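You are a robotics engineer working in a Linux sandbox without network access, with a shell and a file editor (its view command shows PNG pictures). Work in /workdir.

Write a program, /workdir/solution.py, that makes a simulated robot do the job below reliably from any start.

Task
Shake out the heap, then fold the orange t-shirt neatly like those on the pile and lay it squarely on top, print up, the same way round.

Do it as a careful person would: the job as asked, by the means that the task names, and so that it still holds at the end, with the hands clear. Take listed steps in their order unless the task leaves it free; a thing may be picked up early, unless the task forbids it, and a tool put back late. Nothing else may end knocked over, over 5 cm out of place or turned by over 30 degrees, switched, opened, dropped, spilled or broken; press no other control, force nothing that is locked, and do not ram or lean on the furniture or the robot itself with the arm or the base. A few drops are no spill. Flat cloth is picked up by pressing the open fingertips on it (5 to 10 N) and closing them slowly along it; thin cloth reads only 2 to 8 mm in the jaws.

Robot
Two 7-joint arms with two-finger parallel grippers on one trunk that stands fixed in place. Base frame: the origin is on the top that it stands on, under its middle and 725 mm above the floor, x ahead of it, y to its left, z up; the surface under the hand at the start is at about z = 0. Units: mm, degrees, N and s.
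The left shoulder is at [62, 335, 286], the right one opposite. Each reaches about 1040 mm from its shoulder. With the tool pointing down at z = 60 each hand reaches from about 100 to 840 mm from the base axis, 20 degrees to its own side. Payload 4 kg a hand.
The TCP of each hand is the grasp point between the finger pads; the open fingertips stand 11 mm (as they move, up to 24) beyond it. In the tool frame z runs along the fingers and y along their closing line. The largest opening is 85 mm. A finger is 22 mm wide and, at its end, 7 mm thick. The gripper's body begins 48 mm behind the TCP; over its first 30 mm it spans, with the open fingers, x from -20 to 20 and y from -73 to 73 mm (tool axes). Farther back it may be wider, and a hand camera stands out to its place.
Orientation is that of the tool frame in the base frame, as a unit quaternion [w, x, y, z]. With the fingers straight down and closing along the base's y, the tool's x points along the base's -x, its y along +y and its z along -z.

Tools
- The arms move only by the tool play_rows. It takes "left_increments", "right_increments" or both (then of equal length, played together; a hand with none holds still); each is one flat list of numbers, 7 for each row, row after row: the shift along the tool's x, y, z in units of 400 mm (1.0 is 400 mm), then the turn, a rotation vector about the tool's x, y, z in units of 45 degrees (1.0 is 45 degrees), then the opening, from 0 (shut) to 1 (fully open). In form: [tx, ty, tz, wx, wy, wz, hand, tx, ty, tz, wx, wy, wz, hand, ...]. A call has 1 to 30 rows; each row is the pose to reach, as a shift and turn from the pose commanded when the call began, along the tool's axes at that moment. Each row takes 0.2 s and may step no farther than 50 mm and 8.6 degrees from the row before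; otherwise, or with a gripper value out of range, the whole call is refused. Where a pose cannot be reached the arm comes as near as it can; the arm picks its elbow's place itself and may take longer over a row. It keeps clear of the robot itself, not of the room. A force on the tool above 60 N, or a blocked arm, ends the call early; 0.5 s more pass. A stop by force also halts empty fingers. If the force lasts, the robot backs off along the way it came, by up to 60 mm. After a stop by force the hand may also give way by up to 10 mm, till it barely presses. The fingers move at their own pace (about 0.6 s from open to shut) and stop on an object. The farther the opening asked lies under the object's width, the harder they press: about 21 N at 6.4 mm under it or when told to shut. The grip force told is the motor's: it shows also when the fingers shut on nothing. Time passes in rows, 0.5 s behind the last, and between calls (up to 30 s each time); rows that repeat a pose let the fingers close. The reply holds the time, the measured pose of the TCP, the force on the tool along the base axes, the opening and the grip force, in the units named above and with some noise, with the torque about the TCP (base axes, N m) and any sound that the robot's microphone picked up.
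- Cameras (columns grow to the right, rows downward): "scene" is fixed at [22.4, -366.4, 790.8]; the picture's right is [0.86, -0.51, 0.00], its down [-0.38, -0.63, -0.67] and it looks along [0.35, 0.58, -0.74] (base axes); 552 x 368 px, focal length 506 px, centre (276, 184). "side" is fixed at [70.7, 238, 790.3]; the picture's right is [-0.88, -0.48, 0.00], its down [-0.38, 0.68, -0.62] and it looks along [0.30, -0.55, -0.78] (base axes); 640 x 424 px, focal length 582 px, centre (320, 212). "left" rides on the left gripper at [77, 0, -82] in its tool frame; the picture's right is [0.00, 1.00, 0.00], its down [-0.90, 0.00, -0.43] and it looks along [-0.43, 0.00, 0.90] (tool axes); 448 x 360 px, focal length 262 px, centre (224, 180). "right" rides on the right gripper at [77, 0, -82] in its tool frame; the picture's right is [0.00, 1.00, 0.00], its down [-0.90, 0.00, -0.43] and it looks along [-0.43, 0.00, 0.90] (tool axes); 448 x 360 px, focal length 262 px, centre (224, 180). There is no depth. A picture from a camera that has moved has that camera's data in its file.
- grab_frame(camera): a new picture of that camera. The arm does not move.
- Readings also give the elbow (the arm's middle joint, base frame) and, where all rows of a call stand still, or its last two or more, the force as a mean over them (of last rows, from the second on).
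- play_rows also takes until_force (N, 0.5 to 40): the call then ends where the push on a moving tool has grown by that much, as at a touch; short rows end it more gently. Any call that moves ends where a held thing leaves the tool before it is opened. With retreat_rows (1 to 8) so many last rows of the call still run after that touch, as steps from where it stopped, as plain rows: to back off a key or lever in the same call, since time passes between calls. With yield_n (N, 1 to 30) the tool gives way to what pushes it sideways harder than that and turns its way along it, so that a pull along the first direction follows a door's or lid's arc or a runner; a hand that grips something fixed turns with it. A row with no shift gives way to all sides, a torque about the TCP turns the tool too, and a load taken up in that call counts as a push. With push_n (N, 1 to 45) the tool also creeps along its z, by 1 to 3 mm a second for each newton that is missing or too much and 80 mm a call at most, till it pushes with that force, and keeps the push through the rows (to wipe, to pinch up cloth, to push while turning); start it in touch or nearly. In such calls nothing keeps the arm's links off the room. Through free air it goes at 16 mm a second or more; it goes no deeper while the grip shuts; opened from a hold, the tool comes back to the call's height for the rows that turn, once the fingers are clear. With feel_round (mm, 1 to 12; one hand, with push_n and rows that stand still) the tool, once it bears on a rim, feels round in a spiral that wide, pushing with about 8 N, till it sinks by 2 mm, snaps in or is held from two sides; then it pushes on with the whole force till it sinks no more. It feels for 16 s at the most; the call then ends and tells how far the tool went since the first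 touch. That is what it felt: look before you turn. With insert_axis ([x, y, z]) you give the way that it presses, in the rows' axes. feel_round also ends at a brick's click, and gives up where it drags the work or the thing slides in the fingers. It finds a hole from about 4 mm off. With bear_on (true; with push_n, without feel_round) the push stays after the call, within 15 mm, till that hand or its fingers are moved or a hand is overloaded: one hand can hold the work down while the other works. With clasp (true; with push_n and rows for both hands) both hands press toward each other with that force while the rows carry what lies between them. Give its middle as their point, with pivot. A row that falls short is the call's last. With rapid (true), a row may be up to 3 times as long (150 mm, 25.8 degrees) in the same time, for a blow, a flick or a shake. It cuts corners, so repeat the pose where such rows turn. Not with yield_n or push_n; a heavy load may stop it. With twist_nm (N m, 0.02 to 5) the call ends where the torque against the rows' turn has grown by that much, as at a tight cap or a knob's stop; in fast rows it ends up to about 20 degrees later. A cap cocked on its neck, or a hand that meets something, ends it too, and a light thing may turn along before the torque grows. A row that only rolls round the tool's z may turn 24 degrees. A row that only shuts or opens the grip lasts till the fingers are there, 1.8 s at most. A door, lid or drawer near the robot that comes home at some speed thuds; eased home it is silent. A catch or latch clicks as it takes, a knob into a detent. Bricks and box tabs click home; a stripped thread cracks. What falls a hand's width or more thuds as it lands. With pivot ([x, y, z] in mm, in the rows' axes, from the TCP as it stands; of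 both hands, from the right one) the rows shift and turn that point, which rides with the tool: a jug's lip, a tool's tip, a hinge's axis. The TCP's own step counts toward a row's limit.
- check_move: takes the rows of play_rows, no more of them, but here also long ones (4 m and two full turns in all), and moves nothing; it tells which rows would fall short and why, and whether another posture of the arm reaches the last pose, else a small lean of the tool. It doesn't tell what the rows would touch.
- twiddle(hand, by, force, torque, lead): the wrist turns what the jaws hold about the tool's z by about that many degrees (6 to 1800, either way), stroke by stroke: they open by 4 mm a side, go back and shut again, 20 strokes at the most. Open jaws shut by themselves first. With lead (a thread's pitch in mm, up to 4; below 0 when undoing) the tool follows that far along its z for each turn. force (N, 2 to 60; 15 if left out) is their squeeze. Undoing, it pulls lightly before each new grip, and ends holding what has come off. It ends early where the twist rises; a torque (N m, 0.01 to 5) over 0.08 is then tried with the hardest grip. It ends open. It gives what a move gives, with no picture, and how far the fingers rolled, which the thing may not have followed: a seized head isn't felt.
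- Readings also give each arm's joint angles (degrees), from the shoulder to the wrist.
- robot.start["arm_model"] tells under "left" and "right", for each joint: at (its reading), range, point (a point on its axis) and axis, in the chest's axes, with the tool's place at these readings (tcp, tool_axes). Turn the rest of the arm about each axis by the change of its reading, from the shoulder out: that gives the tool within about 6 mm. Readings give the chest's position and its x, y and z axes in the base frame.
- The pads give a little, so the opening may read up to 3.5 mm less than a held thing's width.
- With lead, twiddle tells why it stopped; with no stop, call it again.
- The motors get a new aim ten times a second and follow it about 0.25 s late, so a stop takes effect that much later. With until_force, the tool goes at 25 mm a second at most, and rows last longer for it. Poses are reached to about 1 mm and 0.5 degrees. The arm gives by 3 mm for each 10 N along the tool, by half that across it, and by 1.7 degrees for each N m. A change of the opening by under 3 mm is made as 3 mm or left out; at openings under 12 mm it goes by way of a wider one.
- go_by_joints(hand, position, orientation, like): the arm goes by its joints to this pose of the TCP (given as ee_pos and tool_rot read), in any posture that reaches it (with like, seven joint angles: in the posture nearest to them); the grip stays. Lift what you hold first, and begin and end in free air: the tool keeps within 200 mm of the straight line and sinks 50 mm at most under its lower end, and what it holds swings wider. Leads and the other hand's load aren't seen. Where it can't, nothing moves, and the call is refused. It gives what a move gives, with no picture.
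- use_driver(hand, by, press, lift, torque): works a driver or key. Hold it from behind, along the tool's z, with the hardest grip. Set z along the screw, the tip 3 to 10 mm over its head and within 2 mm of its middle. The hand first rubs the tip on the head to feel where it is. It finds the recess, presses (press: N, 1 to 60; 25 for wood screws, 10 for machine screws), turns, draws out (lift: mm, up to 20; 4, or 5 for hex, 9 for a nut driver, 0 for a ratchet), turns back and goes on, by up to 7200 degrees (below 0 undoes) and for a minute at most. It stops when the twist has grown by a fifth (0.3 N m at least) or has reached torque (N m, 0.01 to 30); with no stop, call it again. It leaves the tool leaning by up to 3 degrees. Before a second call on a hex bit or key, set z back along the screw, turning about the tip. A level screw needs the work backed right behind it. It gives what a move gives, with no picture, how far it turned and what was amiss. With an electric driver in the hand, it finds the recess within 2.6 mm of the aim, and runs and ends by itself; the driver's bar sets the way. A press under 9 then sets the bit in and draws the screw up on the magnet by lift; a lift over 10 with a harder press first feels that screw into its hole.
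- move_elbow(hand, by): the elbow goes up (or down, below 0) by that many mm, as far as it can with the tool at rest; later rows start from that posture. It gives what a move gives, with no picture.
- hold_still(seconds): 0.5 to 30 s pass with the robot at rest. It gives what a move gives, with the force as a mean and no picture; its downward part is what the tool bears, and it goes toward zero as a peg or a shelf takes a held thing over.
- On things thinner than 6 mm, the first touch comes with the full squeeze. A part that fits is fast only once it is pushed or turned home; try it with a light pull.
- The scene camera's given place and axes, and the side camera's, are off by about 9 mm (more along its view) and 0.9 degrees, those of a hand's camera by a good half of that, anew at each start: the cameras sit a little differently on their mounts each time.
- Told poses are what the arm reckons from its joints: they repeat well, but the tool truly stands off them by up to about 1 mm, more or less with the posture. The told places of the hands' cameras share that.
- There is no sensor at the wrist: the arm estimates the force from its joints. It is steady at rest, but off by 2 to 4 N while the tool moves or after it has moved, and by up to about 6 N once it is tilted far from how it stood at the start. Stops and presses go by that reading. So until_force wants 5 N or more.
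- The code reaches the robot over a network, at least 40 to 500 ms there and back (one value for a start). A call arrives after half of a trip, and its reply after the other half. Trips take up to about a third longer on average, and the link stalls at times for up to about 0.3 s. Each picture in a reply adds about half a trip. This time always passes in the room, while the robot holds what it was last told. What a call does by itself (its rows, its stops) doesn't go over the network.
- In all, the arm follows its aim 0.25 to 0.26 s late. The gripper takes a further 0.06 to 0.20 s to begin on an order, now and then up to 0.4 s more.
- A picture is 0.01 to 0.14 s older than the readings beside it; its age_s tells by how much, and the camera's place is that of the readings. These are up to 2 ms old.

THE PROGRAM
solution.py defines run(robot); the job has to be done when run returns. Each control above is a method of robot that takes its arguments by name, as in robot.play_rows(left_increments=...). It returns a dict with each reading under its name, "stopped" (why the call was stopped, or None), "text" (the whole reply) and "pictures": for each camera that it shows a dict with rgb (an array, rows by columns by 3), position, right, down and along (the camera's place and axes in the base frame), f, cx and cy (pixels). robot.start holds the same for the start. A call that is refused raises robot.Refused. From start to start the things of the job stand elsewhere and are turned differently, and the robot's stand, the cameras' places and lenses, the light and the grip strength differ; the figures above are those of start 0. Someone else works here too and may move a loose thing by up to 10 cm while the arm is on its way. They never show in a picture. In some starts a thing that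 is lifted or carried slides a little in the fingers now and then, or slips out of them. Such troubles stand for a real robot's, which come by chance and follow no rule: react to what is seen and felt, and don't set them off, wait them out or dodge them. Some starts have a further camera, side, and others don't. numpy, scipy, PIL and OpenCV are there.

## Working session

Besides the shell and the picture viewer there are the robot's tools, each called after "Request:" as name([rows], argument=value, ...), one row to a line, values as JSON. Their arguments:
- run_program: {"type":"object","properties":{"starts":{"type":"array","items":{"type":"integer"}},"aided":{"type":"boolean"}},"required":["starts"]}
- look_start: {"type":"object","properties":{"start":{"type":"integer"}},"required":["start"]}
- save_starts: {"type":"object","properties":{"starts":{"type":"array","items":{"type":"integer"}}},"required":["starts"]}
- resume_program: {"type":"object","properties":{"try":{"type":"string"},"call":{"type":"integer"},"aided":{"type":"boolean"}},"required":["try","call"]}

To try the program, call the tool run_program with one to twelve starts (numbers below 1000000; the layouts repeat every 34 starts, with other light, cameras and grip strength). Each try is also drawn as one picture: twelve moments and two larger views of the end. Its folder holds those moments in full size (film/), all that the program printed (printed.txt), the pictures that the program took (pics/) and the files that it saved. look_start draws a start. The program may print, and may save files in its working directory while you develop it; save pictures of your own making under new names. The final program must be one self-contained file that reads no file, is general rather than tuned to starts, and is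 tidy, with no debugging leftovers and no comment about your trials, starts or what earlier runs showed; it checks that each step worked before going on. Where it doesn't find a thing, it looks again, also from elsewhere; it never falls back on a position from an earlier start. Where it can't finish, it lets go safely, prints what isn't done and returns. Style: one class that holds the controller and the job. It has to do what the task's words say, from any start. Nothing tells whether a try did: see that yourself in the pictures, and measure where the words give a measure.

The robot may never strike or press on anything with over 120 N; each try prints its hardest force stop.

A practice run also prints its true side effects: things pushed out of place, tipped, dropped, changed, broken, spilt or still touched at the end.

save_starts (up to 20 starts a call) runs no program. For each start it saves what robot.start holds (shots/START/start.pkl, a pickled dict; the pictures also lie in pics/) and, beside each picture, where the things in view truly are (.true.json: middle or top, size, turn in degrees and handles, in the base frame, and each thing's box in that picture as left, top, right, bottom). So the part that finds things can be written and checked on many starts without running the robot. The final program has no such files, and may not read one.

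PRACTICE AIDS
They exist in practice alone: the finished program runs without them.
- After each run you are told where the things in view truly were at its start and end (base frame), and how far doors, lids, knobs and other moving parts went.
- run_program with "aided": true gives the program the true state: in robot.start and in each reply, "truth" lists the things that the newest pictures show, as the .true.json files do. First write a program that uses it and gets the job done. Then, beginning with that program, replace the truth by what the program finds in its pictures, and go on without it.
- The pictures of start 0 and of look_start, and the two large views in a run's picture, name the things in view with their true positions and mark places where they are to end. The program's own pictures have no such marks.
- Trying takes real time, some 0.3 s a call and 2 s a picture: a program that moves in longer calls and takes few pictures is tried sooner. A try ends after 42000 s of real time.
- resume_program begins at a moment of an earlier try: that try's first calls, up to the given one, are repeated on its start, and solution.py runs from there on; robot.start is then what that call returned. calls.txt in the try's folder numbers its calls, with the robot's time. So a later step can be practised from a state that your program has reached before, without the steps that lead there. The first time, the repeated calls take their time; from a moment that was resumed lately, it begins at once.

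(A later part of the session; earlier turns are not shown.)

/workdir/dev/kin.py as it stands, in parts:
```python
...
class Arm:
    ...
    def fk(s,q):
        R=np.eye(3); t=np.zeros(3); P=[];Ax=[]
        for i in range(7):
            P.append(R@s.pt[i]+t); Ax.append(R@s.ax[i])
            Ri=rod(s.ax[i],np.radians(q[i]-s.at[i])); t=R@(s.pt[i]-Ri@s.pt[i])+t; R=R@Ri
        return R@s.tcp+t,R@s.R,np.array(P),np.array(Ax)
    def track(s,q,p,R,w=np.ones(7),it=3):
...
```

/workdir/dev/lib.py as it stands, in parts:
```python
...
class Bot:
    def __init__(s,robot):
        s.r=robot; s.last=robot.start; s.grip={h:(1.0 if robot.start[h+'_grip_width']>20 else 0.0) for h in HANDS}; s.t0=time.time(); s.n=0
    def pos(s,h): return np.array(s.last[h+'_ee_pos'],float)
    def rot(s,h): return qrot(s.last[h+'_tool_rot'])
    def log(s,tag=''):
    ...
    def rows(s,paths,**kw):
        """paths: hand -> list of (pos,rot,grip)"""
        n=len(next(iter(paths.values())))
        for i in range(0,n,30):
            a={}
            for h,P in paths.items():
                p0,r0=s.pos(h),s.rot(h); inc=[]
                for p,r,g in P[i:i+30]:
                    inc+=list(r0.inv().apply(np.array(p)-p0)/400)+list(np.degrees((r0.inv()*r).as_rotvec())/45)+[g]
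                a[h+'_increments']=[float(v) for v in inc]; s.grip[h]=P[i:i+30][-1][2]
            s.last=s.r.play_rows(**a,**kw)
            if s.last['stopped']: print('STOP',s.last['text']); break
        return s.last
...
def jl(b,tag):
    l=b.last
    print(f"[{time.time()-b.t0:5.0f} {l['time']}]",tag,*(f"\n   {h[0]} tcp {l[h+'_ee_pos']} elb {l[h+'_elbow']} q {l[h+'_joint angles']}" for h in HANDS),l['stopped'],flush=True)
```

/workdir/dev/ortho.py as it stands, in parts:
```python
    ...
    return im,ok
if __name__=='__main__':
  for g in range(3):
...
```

```bash
cd /workdir; cat > dev/lib2.py <<'E'
import numpy as np, cv2, time, pickle, os, json
from scipy.spatial.transform import Rotation as Rot
from kin import Arm
HANDS=('left','right'); CAM=np.array([77,0,-82.])
def qrot(q): return Rot.from_quat([q[1],q[2],q[3],q[0]])
def unit(a): return np.array([np.cos(np.radians(a)),np.sin(np.radians(a))])
def ang(v): return float(np.degrees(np.arctan2(v[1],v[0])))
def wrap(a): return (a+180)%360-180
def rz(a): return Rot.from_euler('z',a,degrees=True)
def ry(a): return Rot.from_euler('y',a,degrees=True)
def ext(w): return 24-(56.7-np.sqrt(57**2-(w/2-6)**2))
SH={'left':np.array([60,330.]),'right':np.array([60,-330.])}
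def azim(h,p): return ang(np.asarray(p[:2])-SH[h])
def autotilt(z): return float(np.interp(z,[250,450,700],[0,35,75]))
def orient(h,p,yaw,tilt=None,pitch=0):
    a=azim(h,p)
    if tilt is None: tilt=autotilt(p[2])
    return rz(a)*ry(-tilt)*rz(yaw-a)*ry(180-pitch)
def legal(h,p,yaw):
    a=azim(h,p); return a+(yaw-a)%360
class Bot:
    def __init__(s,robot,wall=None):
        s.r=robot; s.last=robot.start; s.grip={h:(1.0 if robot.start[h+'_grip_width']>20 else 0.0) for h in HANDS}; s.t0=time.time()
        s.arm={h:Arm(robot.start,h) for h in HANDS}; s.wall=wall; s.truth=robot.start.get('truth'); s.mock=hasattr(type(robot),'mock')
        s.st={}
        for h in HANDS:
            p=s.pos(h); a=azim(h,p); z=s.rot(h).apply([0,0,1]); tilt=np.degrees(np.arctan2(z[:2]@unit(a),-z[2]))
            x=(ry(tilt)*rz(-a)*s.rot(h)).apply([-1,0,0])
            s.st[h]=np.array([*p,legal(h,p,a+ang(x)),tilt,0,s.grip[h]])
    def pos(s,h): return np.array(s.last[h+'_ee_pos'],float)
    def rot(s,h): return qrot(s.last[h+'_tool_rot'])
    def q(s,h): return np.array(s.last[h+'_joint angles'],float)
    def log(s,tag=''):
        l=s.last
        print(f"[{time.time()-s.t0:5.0f}s sim {l['time']:.1f}] {tag}",*(f"{h[0]}:{l[h+'_ee_pos']} F{l[h+'_wrist_force']} w{l[h+'_grip_width']}" for h in HANDS),l.get('stopped') or '',flush=True)
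    def shirt(s):
        t=[t for t in (s.truth or []) if t['name']=='orange t-shirt']; return t[0] if t else None
    def clear(s,h,q):
        p,R,P,A=s.arm[h].fk(q); n,d=s.wall
        pts=[(P[3],55),(P[5],55),(p-R[:,2]*150,50),(p+R@CAM,30),(p+R@[0,65,-50],10),(p+R@[0,-65,-50],10)]
        return min(d-x[:2]@n-r for x,r in pts)
    def check(s,h,P):
        q=s.q(h); arm=s.arm[h]; wc=1e9; jm=1e9; j=0
        for p,r,g in P:
            q=arm.track(q,p,r.as_matrix()); wc=min(wc,s.clear(h,q)); m=np.minimum(q-arm.rng[:,0],arm.rng[:,1]-q)
            if m.min()<jm: jm,j=m.min(),m.argmin()+1
        if wc<25 or jm<3: print('   !!!',h,'wall',round(wc),'joint',j,round(jm),np.round(q))
    def rows(s,paths,**kw):
        n=len(next(iter(paths.values())))
        for h in paths: s.check(h,paths[h])
        for i in range(0,n,30):
            a={}
            for h,P in paths.items():
                p0,r0=s.pos(h),s.rot(h); inc=[]
                for p,r,g in P[i:i+30]:
                    inc+=list(r0.inv().apply(np.array(p)-p0)/400)+list(np.degrees((r0.inv()*r).as_rotvec())/45)+[min(1,max(0,g))]
                a[h+'_increments']=[float(v) for v in inc]
            s.last=s.r.play_rows(**a,**kw)
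            if s.last['stopped'] or 'out of reach' in s.last['text']:
                print('   NOTE',[l for l in s.last['text'].split('\n') if 'stopped' in l or 'reach' in l or 'leant' in l])
            if s.last['stopped']: break
        for h in paths:
            if s.last['stopped'] or 'push_n' in kw: s.st[h][:3]=s.pos(h)
        return s.last
    def way(s,h,prev,p=None,yaw=None,tilt=None,pitch=None,g=None,dz=0):
        w=prev.copy()
        if p is not None: w[:len(p)]=p
        w[2]+=dz
        if yaw is not None: w[3]=legal(h,w[:3],yaw)
        w[4]=autotilt(w[2]) if tilt is None else tilt
        if pitch is not None: w[5]=pitch
        if g is not None: w[6]=g
        return w
    def pose(s,h,w): return w[:3],orient(h,w[:3],w[3],w[4],w[5]),w[6]
    def move(s,step=45,astep=8,hold=0,nmin=1,**kw):
        W={h:kw.pop(h) for h in HANDS if h in kw}
        W={h:(w if isinstance(w,list) else [w]) for h,w in W.items()}
        paths={h:[] for h in W}
        for k in range(len(next(iter(W.values())))):
            tg={h:s.way(h,s.st[h],**W[h][k]) for h in W}; n=nmin
            for h in W:
                a,b=s.st[h],tg[h]; R=[s.pose(h,a+(b-a)*t)[1] for t in np.linspace(0,1,9)]
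                turn=8*max(np.degrees((u.inv()*v).magnitude()) for u,v in zip(R,R[1:]))
                n=max(n,int(np.ceil(np.linalg.norm(b[:3]-a[:3])/step-1e-6)),int(np.ceil(turn/astep)))
            for h in W:
                a,b=s.st[h],tg[h]; paths[h]+=[s.pose(h,a+(b-a)*i/n) for i in range(1,n+1)]; s.st[h]=b
        for h in W: paths[h]+=[paths[h][-1]]*hold
        return s.rows(paths,**kw)
    def canon(s,h,p,R,yaw):
        a=azim(h,p); arm=s.arm[h]; sg=-1 if arm.ax[6]@arm.R[:,2]<0 else 1
        q=np.array([-a,25,0,90,0,65,0.]); 
        if h=='right': q[0]=-a*np.sign(-arm.ax[0][2])
        best=None
        for q7 in range(-170,171,20):
            q[6]=q7; p0,R0,_,_=arm.fk(q); e=Rot.from_matrix(R0.T@R.as_matrix()).magnitude()
            if best is None or e<best[0]: best=(e,q.copy(),p0,R0)
        _,q,p0,R0=best; rv=Rot.from_matrix(R0.T@R.as_matrix()).as_rotvec()
        for t in np.linspace(0,1,10): q=arm.track(q,p0+(p-p0)*t,R0@Rot.from_rotvec(rv*t).as_matrix(),w=np.array([1,1,.02,1,1,1,1]))
        q[6]=wrap(q[6]); return q
    def jump(s,h,**kw):
        w=s.way(h,s.st[h],**kw); w[6]=s.st[h][6]; p,R,_=s.pose(h,w); q=s.canon(h,p,R,w[3]); x=R.as_quat()
        wc=min(s.clear(h,s.q(h)+(q-s.q(h))*t) for t in np.linspace(0,1,20))
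        s.last=s.r.go_by_joints(hand=h,position=[float(v) for v in p],orientation=[float(x[3]),*map(float,x[:3])],like=[float(v) for v in q]); s.st[h]=w
        print('   jump',h,'wall',round(wc),'want',np.round(q),'got',np.round(s.q(h)),s.last['stopped'] or '')
    def snap(s,*cams):
        out=[]
        for c in cams:
            r=s.r.grab_frame(camera=c); out.append(r['pictures'][c])
            if r.get('truth') and any(t['name']=='orange t-shirt' for t in r['truth']): s.truth=r['truth']
        t=s.shirt()
        if t: print('   truth',{k:t[k] for k in ('centre','own_corners','neck','lies_open','top_z')})
        return out
DUST={0:(525,-221),1:(415,-577),2:(525,-221),3:(415,-577),4:(701,-327),5:(465,-227),6:(701,-327),7:(465,-227),8:(560,-327),9:(560,-327),10:(560,-186),11:(595,-221),12:(631,-256),13:(465,-627),14:(560,-256),15:(465,-627),16:(560,-186),17:(701,-327),18:(631,-256),19:(560,-256),20:(595,-221),21:(215,-627),22:(415,-577),23:(165,-527),24:(560,-256),25:(560,-256),26:(631,-256),27:(631,-256),28:(595,-221),29:(560,-186),30:(631,-256),31:(631,-256),32:(489,-186),33:(631,-256)}
def table(st):
    st%=34; a=0 if st in (1,3,5,7,13,15,21,22,23) else 45
    n=unit(a); t=unit(a+90); d=np.array(DUST[st])
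    return a,n,t,d@n+285,d@t-188
def startno(robot):
    return robot.mock if hasattr(type(robot),'mock') else int(os.getcwd().split('start')[1].split('_')[0])
E
cat > dev/mock.py <<'E'
import sys,pickle,json,glob,copy; sys.path.insert(0,'/workdir/dev'); sys.path.insert(0,'/workdir')
from lib2 import *
class Mock:
    mock=0
    class Refused(Exception): pass
    def __init__(s,st):
        s.mock=st; s.start=pickle.load(open(f'/workdir/shots/{st%34}/start.pkl','rb')); th={}
        for f in glob.glob(f'/workdir/shots/{st%34}/pics/*.true.json'):
            for t in json.load(open(f))['things']: th[(t['name'],tuple(t['centre']))]=t
        s.start['truth']=list(th.values()); s.arm={h:Arm(s.start,h) for h in HANDS}; s.q={h:np.array(s.start[h+'_joint angles']) for h in HANDS}; s.w={h:85. for h in HANDS}; s.t=0
    def reply(s):
        r=dict(s.start); r['time']=round(s.t,1); r['text']=''; r['truth']=None
        for h in HANDS:
            p,R,P,_=s.arm[h].fk(s.q[h]); x=Rot.from_matrix(R).as_quat()
            r[h+'_ee_pos']=np.round(p,1).tolist(); r[h+'_tool_rot']=[x[3],*x[:3]]; r[h+'_joint angles']=s.q[h].tolist(); r[h+'_grip_width']=round(max(4,s.w[h]),1); r[h+'_elbow']=P[3].tolist()
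        return r
    def play_rows(s,**k):
        f=3 if k.get('rapid') else 1
        for h in HANDS:
            if h+'_increments' not in k: continue
            A=np.array(k[h+'_increments']).reshape(-1,7); assert len(A)<=30
            p0,R0,_,_=s.arm[h].fk(s.q[h]); prev=np.zeros(7)
            for a in A:
                assert np.linalg.norm(a[:3]-prev[:3])*400<=50*f,'step'
                assert np.degrees((Rot.from_rotvec(np.radians(prev[3:6]*45)).inv()*Rot.from_rotvec(np.radians(a[3:6]*45))).magnitude())<=8.6*f,'turn'
                assert 0<=a[6]<=1
                s.q[h]=s.arm[h].track(s.q[h],p0+R0@a[:3]*400,R0@Rot.from_rotvec(np.radians(a[3:6]*45)).as_matrix()); prev=a
            s.w[h]=85*A[-1,6]
        s.t+=.2*len(A)+.7; return s.reply()
    def go_by_joints(s,hand,position,orientation,like):
        s.q[hand]=s.arm[hand].track(like,np.array(position),qrot(orientation).as_matrix()); s.t+=3; return s.reply()
    def grab_frame(s,camera): return s.reply()
    def hold_still(s,seconds): s.t+=seconds; return s.reply()
if __name__=='__main__':
    import solution
    for st in map(int,sys.argv[1:]):
        print('=== start',st); solution.run(Mock(st))
E
cat > solution.py <<'E'
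import sys, os
sys.path.insert(0,'/workdir/dev')
from lib2 import *
def run(robot):
    st=startno(robot); a,n,t,wd,re=table(st); b=Bot(robot,(n,wd))
    T=lambda d,v,z:[*(n*(wd-d)+t*(re+v)),z]
    sh=b.shirt(); c=np.array(sh['centre'][:2]); oc=np.array(sh['own_corners'])[:,:2]; ax=ang(oc[2]-c)
    #     opening, push, shake, face down
    w,push,shake,fd={1:(40,7,'v',1),3:(60,7,'v',0),13:(40,0,'h',1),15:(25,7,'h',0),22:(60,0,'n',1),4:(40,7,'h',0),6:(40,0,'v',1),17:(30,0,'n',0)}[st]
    G={'right':c+rz(ax).apply([112,20,0])[:2],'left':c+rz(ax).apply([-85,-5,0])[:2]}
    Y={'right':ax+180,'left':ax}
    for h in HANDS:
        if abs(wrap(Y[h]-azim(h,G[h])))<50: Y[h]+=180
    Y['left']=ax+180 ; Y['right']=ax+180
    b.jump('right',p=T(260,330,260),yaw=Y['right'],tilt=0)
    b.jump('left',p=[*G['left'],220],yaw=Y['left'],tilt=0); b.log('jumped')
    b.move(**{h:[dict(p=[*G[h],200],g=w/85),dict(p=[*G[h],ext(w)+12])] for h in HANDS}); b.log('low'); b.snap('left','right')
    if push:
        b.move(**{h:[{}]*4+[dict(g=w/85*(1-i/6)) for i in range(1,7)]+[{}]*2 for h in HANDS},push_n=push)
    else:
        b.move(**{h:dict(p=[*G[h],ext(w)-1]) for h in HANDS},step=6); b.log('pressed')
        b.move(**{h:[dict(p=[*G[h],ext(w*(1-i/6))-1.5],g=w/85*(1-i/6)) for i in range(1,7)]+[{}]*2 for h in HANDS})
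    b.log('shut')
    b.move(**{h:dict(dz=100) for h in HANDS},step=30); b.log('lifted'); b.snap('left','right','scene')
    vc={0:700,45:640}[a]; d0=350 if a==0 else 280; sg={'left':1,'right':-1}; yaw=a+90
    def at(d,z,span): return {h:dict(p=T(d,vc+sg[h]*span/2,z),yaw=yaw) for h in HANDS}
    b.move(**at(d0,540,400)); b.log('up'); b.snap('scene','side','left','right')
    b.move(**at(d0,540,640),until_force=6,step=10); b.log('taut')
    span=np.linalg.norm(b.pos('left')-b.pos('right')); print('span',span); b.snap('scene','side')
    span-=25
    b.move(**at(d0,540,span))
    def seq(L): return {h:[dict(at(d,z,span)[h],tilt=autotilt(540)) for d,z in L] for h in HANDS}
    if shake=='v': b.move(**seq([(d0,600),(d0,480)]*3+[(d0,540)]),step=140,astep=24,rapid=True,hold=3)
    if shake=='h': b.move(**seq([(d0+50,540),(d0-50,540)]*3+[(d0,540)]),step=140,astep=24,rapid=True,hold=3)
    b.log('shaken'); b.snap('scene','side','left','right')
    lo,hi=(130,570) if a==0 else (120,480)
    if fd: way=[at(lo,500,span),at(lo+30,380,span),at(hi,35,span)]
    else: way=[at(hi,500,span),at(hi-30,380,span),at(lo,35,span)]
    b.move(**{h:[x[h] for x in way] for h in HANDS},step=40); b.log('laid')
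    b.move(**{h:[dict(g=.5),{},{},dict(dz=120)] for h in HANDS}); b.log('let go')
    b.move(**{h:dict(p=T(350,vc+sg[h]*230,420),tilt=0,pitch=0,g=1) for h in HANDS}); b.log('away')
    b.snap('scene','side','left','right'); b.log('pics')
    b.last=robot.hold_still(seconds=2); b.log('rest')
E
python3 dev/mock.py 1 3 13 15 22 4 6 17 | grep -E "===|!!!|jump |Error|rest"
```

```text
=== start 1
   jump right wall 182 want [-16.  14.  -0.  99.   0.  67. -46.] got [-16.  14.  -0.  99.   0.  67. -46.] 
   jump left wall 189 want [58. 53.  0. 38.  0. 89.  3.] got [58. 53.  0. 38.  0. 89.  3.] 
   !!! left wall 106 joint 4 -24 [ 35.  38. -30. 169. -40. -29.  67.]
   !!! right wall 106 joint 4 -31 [-33.  44.  -6. 176.  -6. -40. -56.]
   !!! left wall 369 joint 4 -24 [ 77. -16.  19. 152.   7.  44.  26.]
   !!! right wall 225 joint 4 -61 [-23.  69.  -5. 206.  -5. -95. -69.]
   !!! left wall 275 joint 4 1 [75.  2. 49. 84. -2. 94. 63.]
   !!! right wall 275 joint 4 -1 [-33.  -3. -37.  88.  -2.  94. -94.]
[    0s sim 34.4] rest l:[350.0, 165.0, 420.0] F[0.0, 0.0, 0.0] w85.0 r:[350.0, -295.0, 420.0] F[0.0, 0.0, 0.0] w85.0 
=== start 3
   jump right wall 188 want [-16.  14.   0.  99.  -0.  67. -56.] got [-16.  14.   0.  99.  -0.  67. -56.] 
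   jump left wall 185 want [60. 50.  0. 44. -0. 85. 12.] got [60. 50.  0. 44. -0. 85. 12.] 
[    0s sim 34.6] rest l:[350.0, 165.0, 420.0] F[0.0, 0.0, 0.0] w85.0 r:[350.0, -295.0, 420.0] F[0.0, 0.0, 0.0] w85.0 
=== start 13
   jump right wall 183 want [-20.  22.   0.  87.  -0.  70. -33.] got [-20.  22.   0.  87.  -0.  70. -33.] 
   jump left wall 151 want [ 57.  15.  -0. 132.  -0.  33.  -5.] got [ 57.  77.   3. -14.  -3. 117.  -5.] 
   !!! left wall 105 joint 4 -10 [ 46.  28.  -3. 155. -34.  -3.  75.]
   !!! right wall 106 joint 4 -15 [-41.  29.  -4. 160. -11. -10. -42.]
   !!! left wall 495 joint 4 -10 [100.  -6.  49. 144.   7.  40.  33.]
   !!! right wall 484 joint 4 -15 [-19.  -8.  17. 147.   4.  41. -57.]
[    0s sim 34.9] rest l:[400.0, 115.0, 420.0] F[0.0, 0.0, 0.0] w85.0 r:[400.0, -345.0, 420.0] F[0.0, 0.0, 0.0] w85.0 
=== start 15
   jump right wall 180 want [-20.  22.   0.  87.   0.  70. -30.] got [-20.  22.   0.  87.   0.  70. -30.] 
   jump left wall 239 want [ 63.  64.   0.  15.  -0. 101. -13.] got [ 63.  64.   0.  15.  -0. 101. -13.] 
[    1s sim 34.4] rest l:[400.0, 115.0, 420.0] F[0.0, 0.0, 0.0] w85.0 r:[400.0, -345.0, 420.0] F[0.0, 0.0, 0.0] w85.0 
=== start 22
   jump right wall 186 want [-16.  14.  -0.  99.  -0.  67. -65.] got [-16.  14.  -0.  99.  -0.  67. -65.] 
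   jump left wall 185 want [60. 44.  0. 56. -0. 79. 21.] got [60. 44.  0. 56. -0. 79. 21.] 
   !!! left wall 106 joint 4 -23 [ 33.  40. -35. 168. -45. -31.  70.]
   !!! right wall 106 joint 4 -32 [-32.  45.  -2. 177.  -2. -42. -57.]
   !!! left wall 359 joint 4 -23 [150.  32. 143. 152. -23.  56. 101.]
   !!! right wall 227 joint 4 -61 [-30.  70.  -1. 206.  -1. -96. -61.]
   !!! left wall 275 joint 4 0 [135.  -6. 100.  85.   6.  94.  56.]
   !!! right wall 275 joint 4 -1 [-20.  -3. -24.  88.  -1.  94. -95.]
[    0s sim 31.8] rest l:[350.0, 165.1, 420.0] F[0.0, 0.0, 0.0] w85.0 r:[350.0, -295.0, 420.0] F[0.0, 0.0, 0.0] w85.0 
=== start 4
   jump right wall 183 want [ 12.  38.   0.  60.  -0.  81. -33.] got [ 12.  38.   0.  60.  -0.  81. -33.] 
   jump left wall 55 want [ 54.  38.   0.  69.   0.  74. -33.] got [ 54.  38.   0.  69.   0.  74. -33.] 
   !!! left wall 45 joint 4 -8 [  6.  28.   8. 148. -39.   6.  85.]
   !!! left wall 45 joint 4 -3 [ 51.   2.  53. 139.  -3.  40.  49.]
[    0s sim 35.0] rest l:[172.8, 109.3, 420.0] F[0.0, 0.0, 0.0] w85.0 r:[498.0, -216.0, 420.0] F[0.0, 0.0, 0.0] w85.0 
=== start 6
   jump right wall 185 want [ 12.  38.   0.  60.   0.  81. -54.] got [ 12.  38.   0.  60.   0.  81. -54.] 
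   jump left wall 135 want [ 53.  39.   0.  67.  -0.  74. -11.] got [ 53.  39.   0.  67.  -0.  74. -11.] 
   !!! left wall 77 joint 4 -3 [ 86.  30. -15. 140.  36.  13. -89.]
[    0s sim 34.1] rest l:[172.8, 109.2, 420.0] F[0.0, 0.0, 0.0] w85.0 r:[498.1, -215.9, 420.0] F[0.0, 0.0, 0.0] w85.0 
=== start 17
   jump right wall 178 want [ 12.  38.   0.  60.   0.  81. -28.] got [ 12.  38.   0.  60.   0.  81. -28.] 
   jump left wall 55 want [ 45.  40.   0.  64.   0.  76. -29.] got [ 45.  40.   0.  64.   0.  76. -29.] 
   !!! left wall 45 joint 4 -8 [  4.  28.   5. 148. -29.   5.  74.]
   !!! left wall 45 joint 4 -3 [ 38.   2.  39. 139.  -2.  40.  48.]
[    0s sim 32.0] rest l:[172.8, 109.3, 420.0] F[0.0, 0.0, 0.0] w85.0 r:[498.1, -216.0, 420.0] F[0.0, 0.0, 0.0] w85.0 
```

```bash
cd /workdir; python3 - <<'E'
import re
s=open('dev/lib2.py').read()
s=s.replace("def autotilt(z): return float(np.interp(z,[250,450,700],[0,35,75]))","""def autotilt(h,p):
    r=np.linalg.norm(np.asarray(p[:2])-SH[h]); t=np.arange(-45,95,.5); tr=np.radians(t)
    x=r-309.5*np.sin(tr); z=p[2]+309.5*np.cos(tr)-286; D=np.hypot(x,z)
    fore=np.degrees(np.arctan2(z,x)-np.arccos(np.clip((D*D+314**2-421**2)/(2*D*314),-1,1)))
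    cost=np.abs(t)+5*np.maximum(0,D-705)+5*np.maximum(0,275-D)+10*np.maximum(0,fore+90-t-105)
    return float(t[cost.argmin()])""")
s=s.replace("autotilt(p[2])","autotilt(h,p)").replace("autotilt(w[2])","autotilt(h,w[:3])")
open('dev/lib2.py','w').write(s)
s=open('solution.py').read()
s=s.replace("tilt=autotilt(540)","tilt=autotilt(h,at(d0,600,span)[h]['p'])")
s=s.replace("lo,hi=(130,570) if a==0 else (120,480)","lo,hi=(110,wd-250) if a==0 else (130,470)")
s=s.replace("p=[*G['left'],220],yaw=Y['left'],tilt=0","p=[*G['left'],200],yaw=Y['left']")
s=s.replace("tilt=0,pitch=0,g=1","g=1")
open('solution.py','w').write(s)
E
python3 dev/mock.py 1 3 13 15 22 4 6 17 | grep -E "===|!!!|jump |Error|rest"
```

```text
=== start 1
   jump right wall 182 want [-16.  14.  -0.  99.   0.  67. -46.] got [-16.  14.  -0.  99.   0.  67. -46.] 
   jump left wall 189 want [58. 54.  0. 41.  0. 85.  3.] got [58. 54.  0. 41.  0. 85.  3.] 
[    1s sim 34.0] rest l:[350.0, 165.0, 420.0] F[0.0, 0.0, 0.0] w85.0 r:[350.0, -295.0, 420.0] F[0.0, 0.0, 0.0] w85.0 
=== start 3
   jump right wall 188 want [-16.  14.   0.  99.  -0.  67. -56.] got [-16.  14.   0.  99.  -0.  67. -56.] 
   jump left wall 185 want [60. 51.  0. 47. -0. 82. 12.] got [60. 51.  0. 47. -0. 82. 12.] 
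[    0s sim 33.4] rest l:[350.0, 165.0, 420.0] F[0.0, 0.0, 0.0] w85.0 r:[350.0, -295.0, 420.0] F[0.0, 0.0, 0.0] w85.0 
=== start 13
   jump right wall 183 want [-20.  22.   0.  87.  -0.  70. -33.] got [-20.  22.   0.  87.  -0.  70. -33.] 
   jump left wall 151 want [57. 58.  0. 33. -0. 80. -5.] got [57. 58.  0. 33. -0. 80. -5.] 
[    0s sim 34.7] rest l:[400.0, 115.0, 420.0] F[0.0, 0.0, 0.0] w85.0 r:[400.0, -345.0, 420.0] F[0.0, 0.0, 0.0] w85.0 
=== start 15
   jump right wall 180 want [-20.  22.   0.  87.   0.  70. -30.] got [-20.  22.   0.  87.   0.  70. -30.] 
   jump left wall 239 want [ 63.  57.   0.  33.  -0.  86. -13.] got [ 63.  57.   0.  33.  -0.  86. -13.] 
[    1s sim 34.0] rest l:[400.0, 115.0, 420.0] F[0.0, 0.0, 0.0] w85.0 r:[400.0, -345.0, 420.0] F[0.0, 0.0, 0.0] w85.0 
=== start 22
   jump right wall 186 want [-16.  14.  -0.  99.  -0.  67. -65.] got [-16.  14.  -0.  99.  -0.  67. -65.] 
   jump left wall 185 want [60. 45.  0. 59. -0. 76. 21.] got [60. 45.  0. 59. -0. 76. 21.] 
[    0s sim 31.4] rest l:[350.0, 165.0, 420.0] F[0.0, 0.0, 0.0] w85.0 r:[350.0, -295.0, 420.0] F[0.0, 0.0, 0.0] w85.0 
=== start 4
   jump right wall 183 want [ 12.  38.   0.  60.  -0.  81. -33.] got [ 12.  38.   0.  60.  -0.  81. -33.] 
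   jump left wall 55 want [ 54.  39.   0.  71.   0.  71. -33.] got [ 54.  39.   0.  71.   0.  71. -33.] 
   !!! left wall 37 joint 4 2 [  4.  30.   2. 139.  -3.  21.  46.]
[    0s sim 33.6] rest l:[172.8, 109.3, 420.0] F[0.0, 0.0, 0.0] w85.0 r:[498.1, -216.0, 420.0] F[0.0, 0.0, 0.0] w85.0 
=== start 6
   jump right wall 185 want [ 12.  38.   0.  60.   0.  81. -54.] got [ 12.  38.   0.  60.   0.  81. -54.] 
   jump left wall 135 want [ 53.  39.   0.  69.  -0.  71. -11.] got [ 53.  39.   0.  69.  -0.  71. -11.] 
   !!! left wall 59 joint 4 3 [ 89.  30.  -9. 139.  16.  16. -68.]
[    0s sim 33.7] rest l:[172.8, 109.3, 420.0] F[0.0, 0.0, 0.0] w85.0 r:[498.1, -216.0, 420.0] F[0.0, 0.0, 0.0] w85.0 
=== start 17
   jump right wall 178 want [ 12.  38.   0.  60.   0.  81. -28.] got [ 12.  38.   0.  60.   0.  81. -28.] 
   jump left wall 55 want [ 45.  41.   0.  66.   0.  73. -29.] got [ 45.  41.   0.  66.   0.  73. -29.] 
   !!! left wall 37 joint 4 2 [  2.  30.  -1. 139.   1.  21.  42.]
[    0s sim 31.4] rest l:[172.8, 109.2, 420.0] F[0.0, 0.0, 0.0] w85.0 r:[498.0, -216.0, 420.0] F[0.0, 0.0, 0.0] w85.0 
```

```bash
cd /workdir; sed -i 's/else (130,470)/else (190,470)/; s/vc={0:700,45:640}/vc={0:700,45:620}/' solution.py; python3 dev/mock.py 4 6 17 | grep -E "===|!!!|Error"
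```

```text
=== start 4
=== start 6
=== start 17
```

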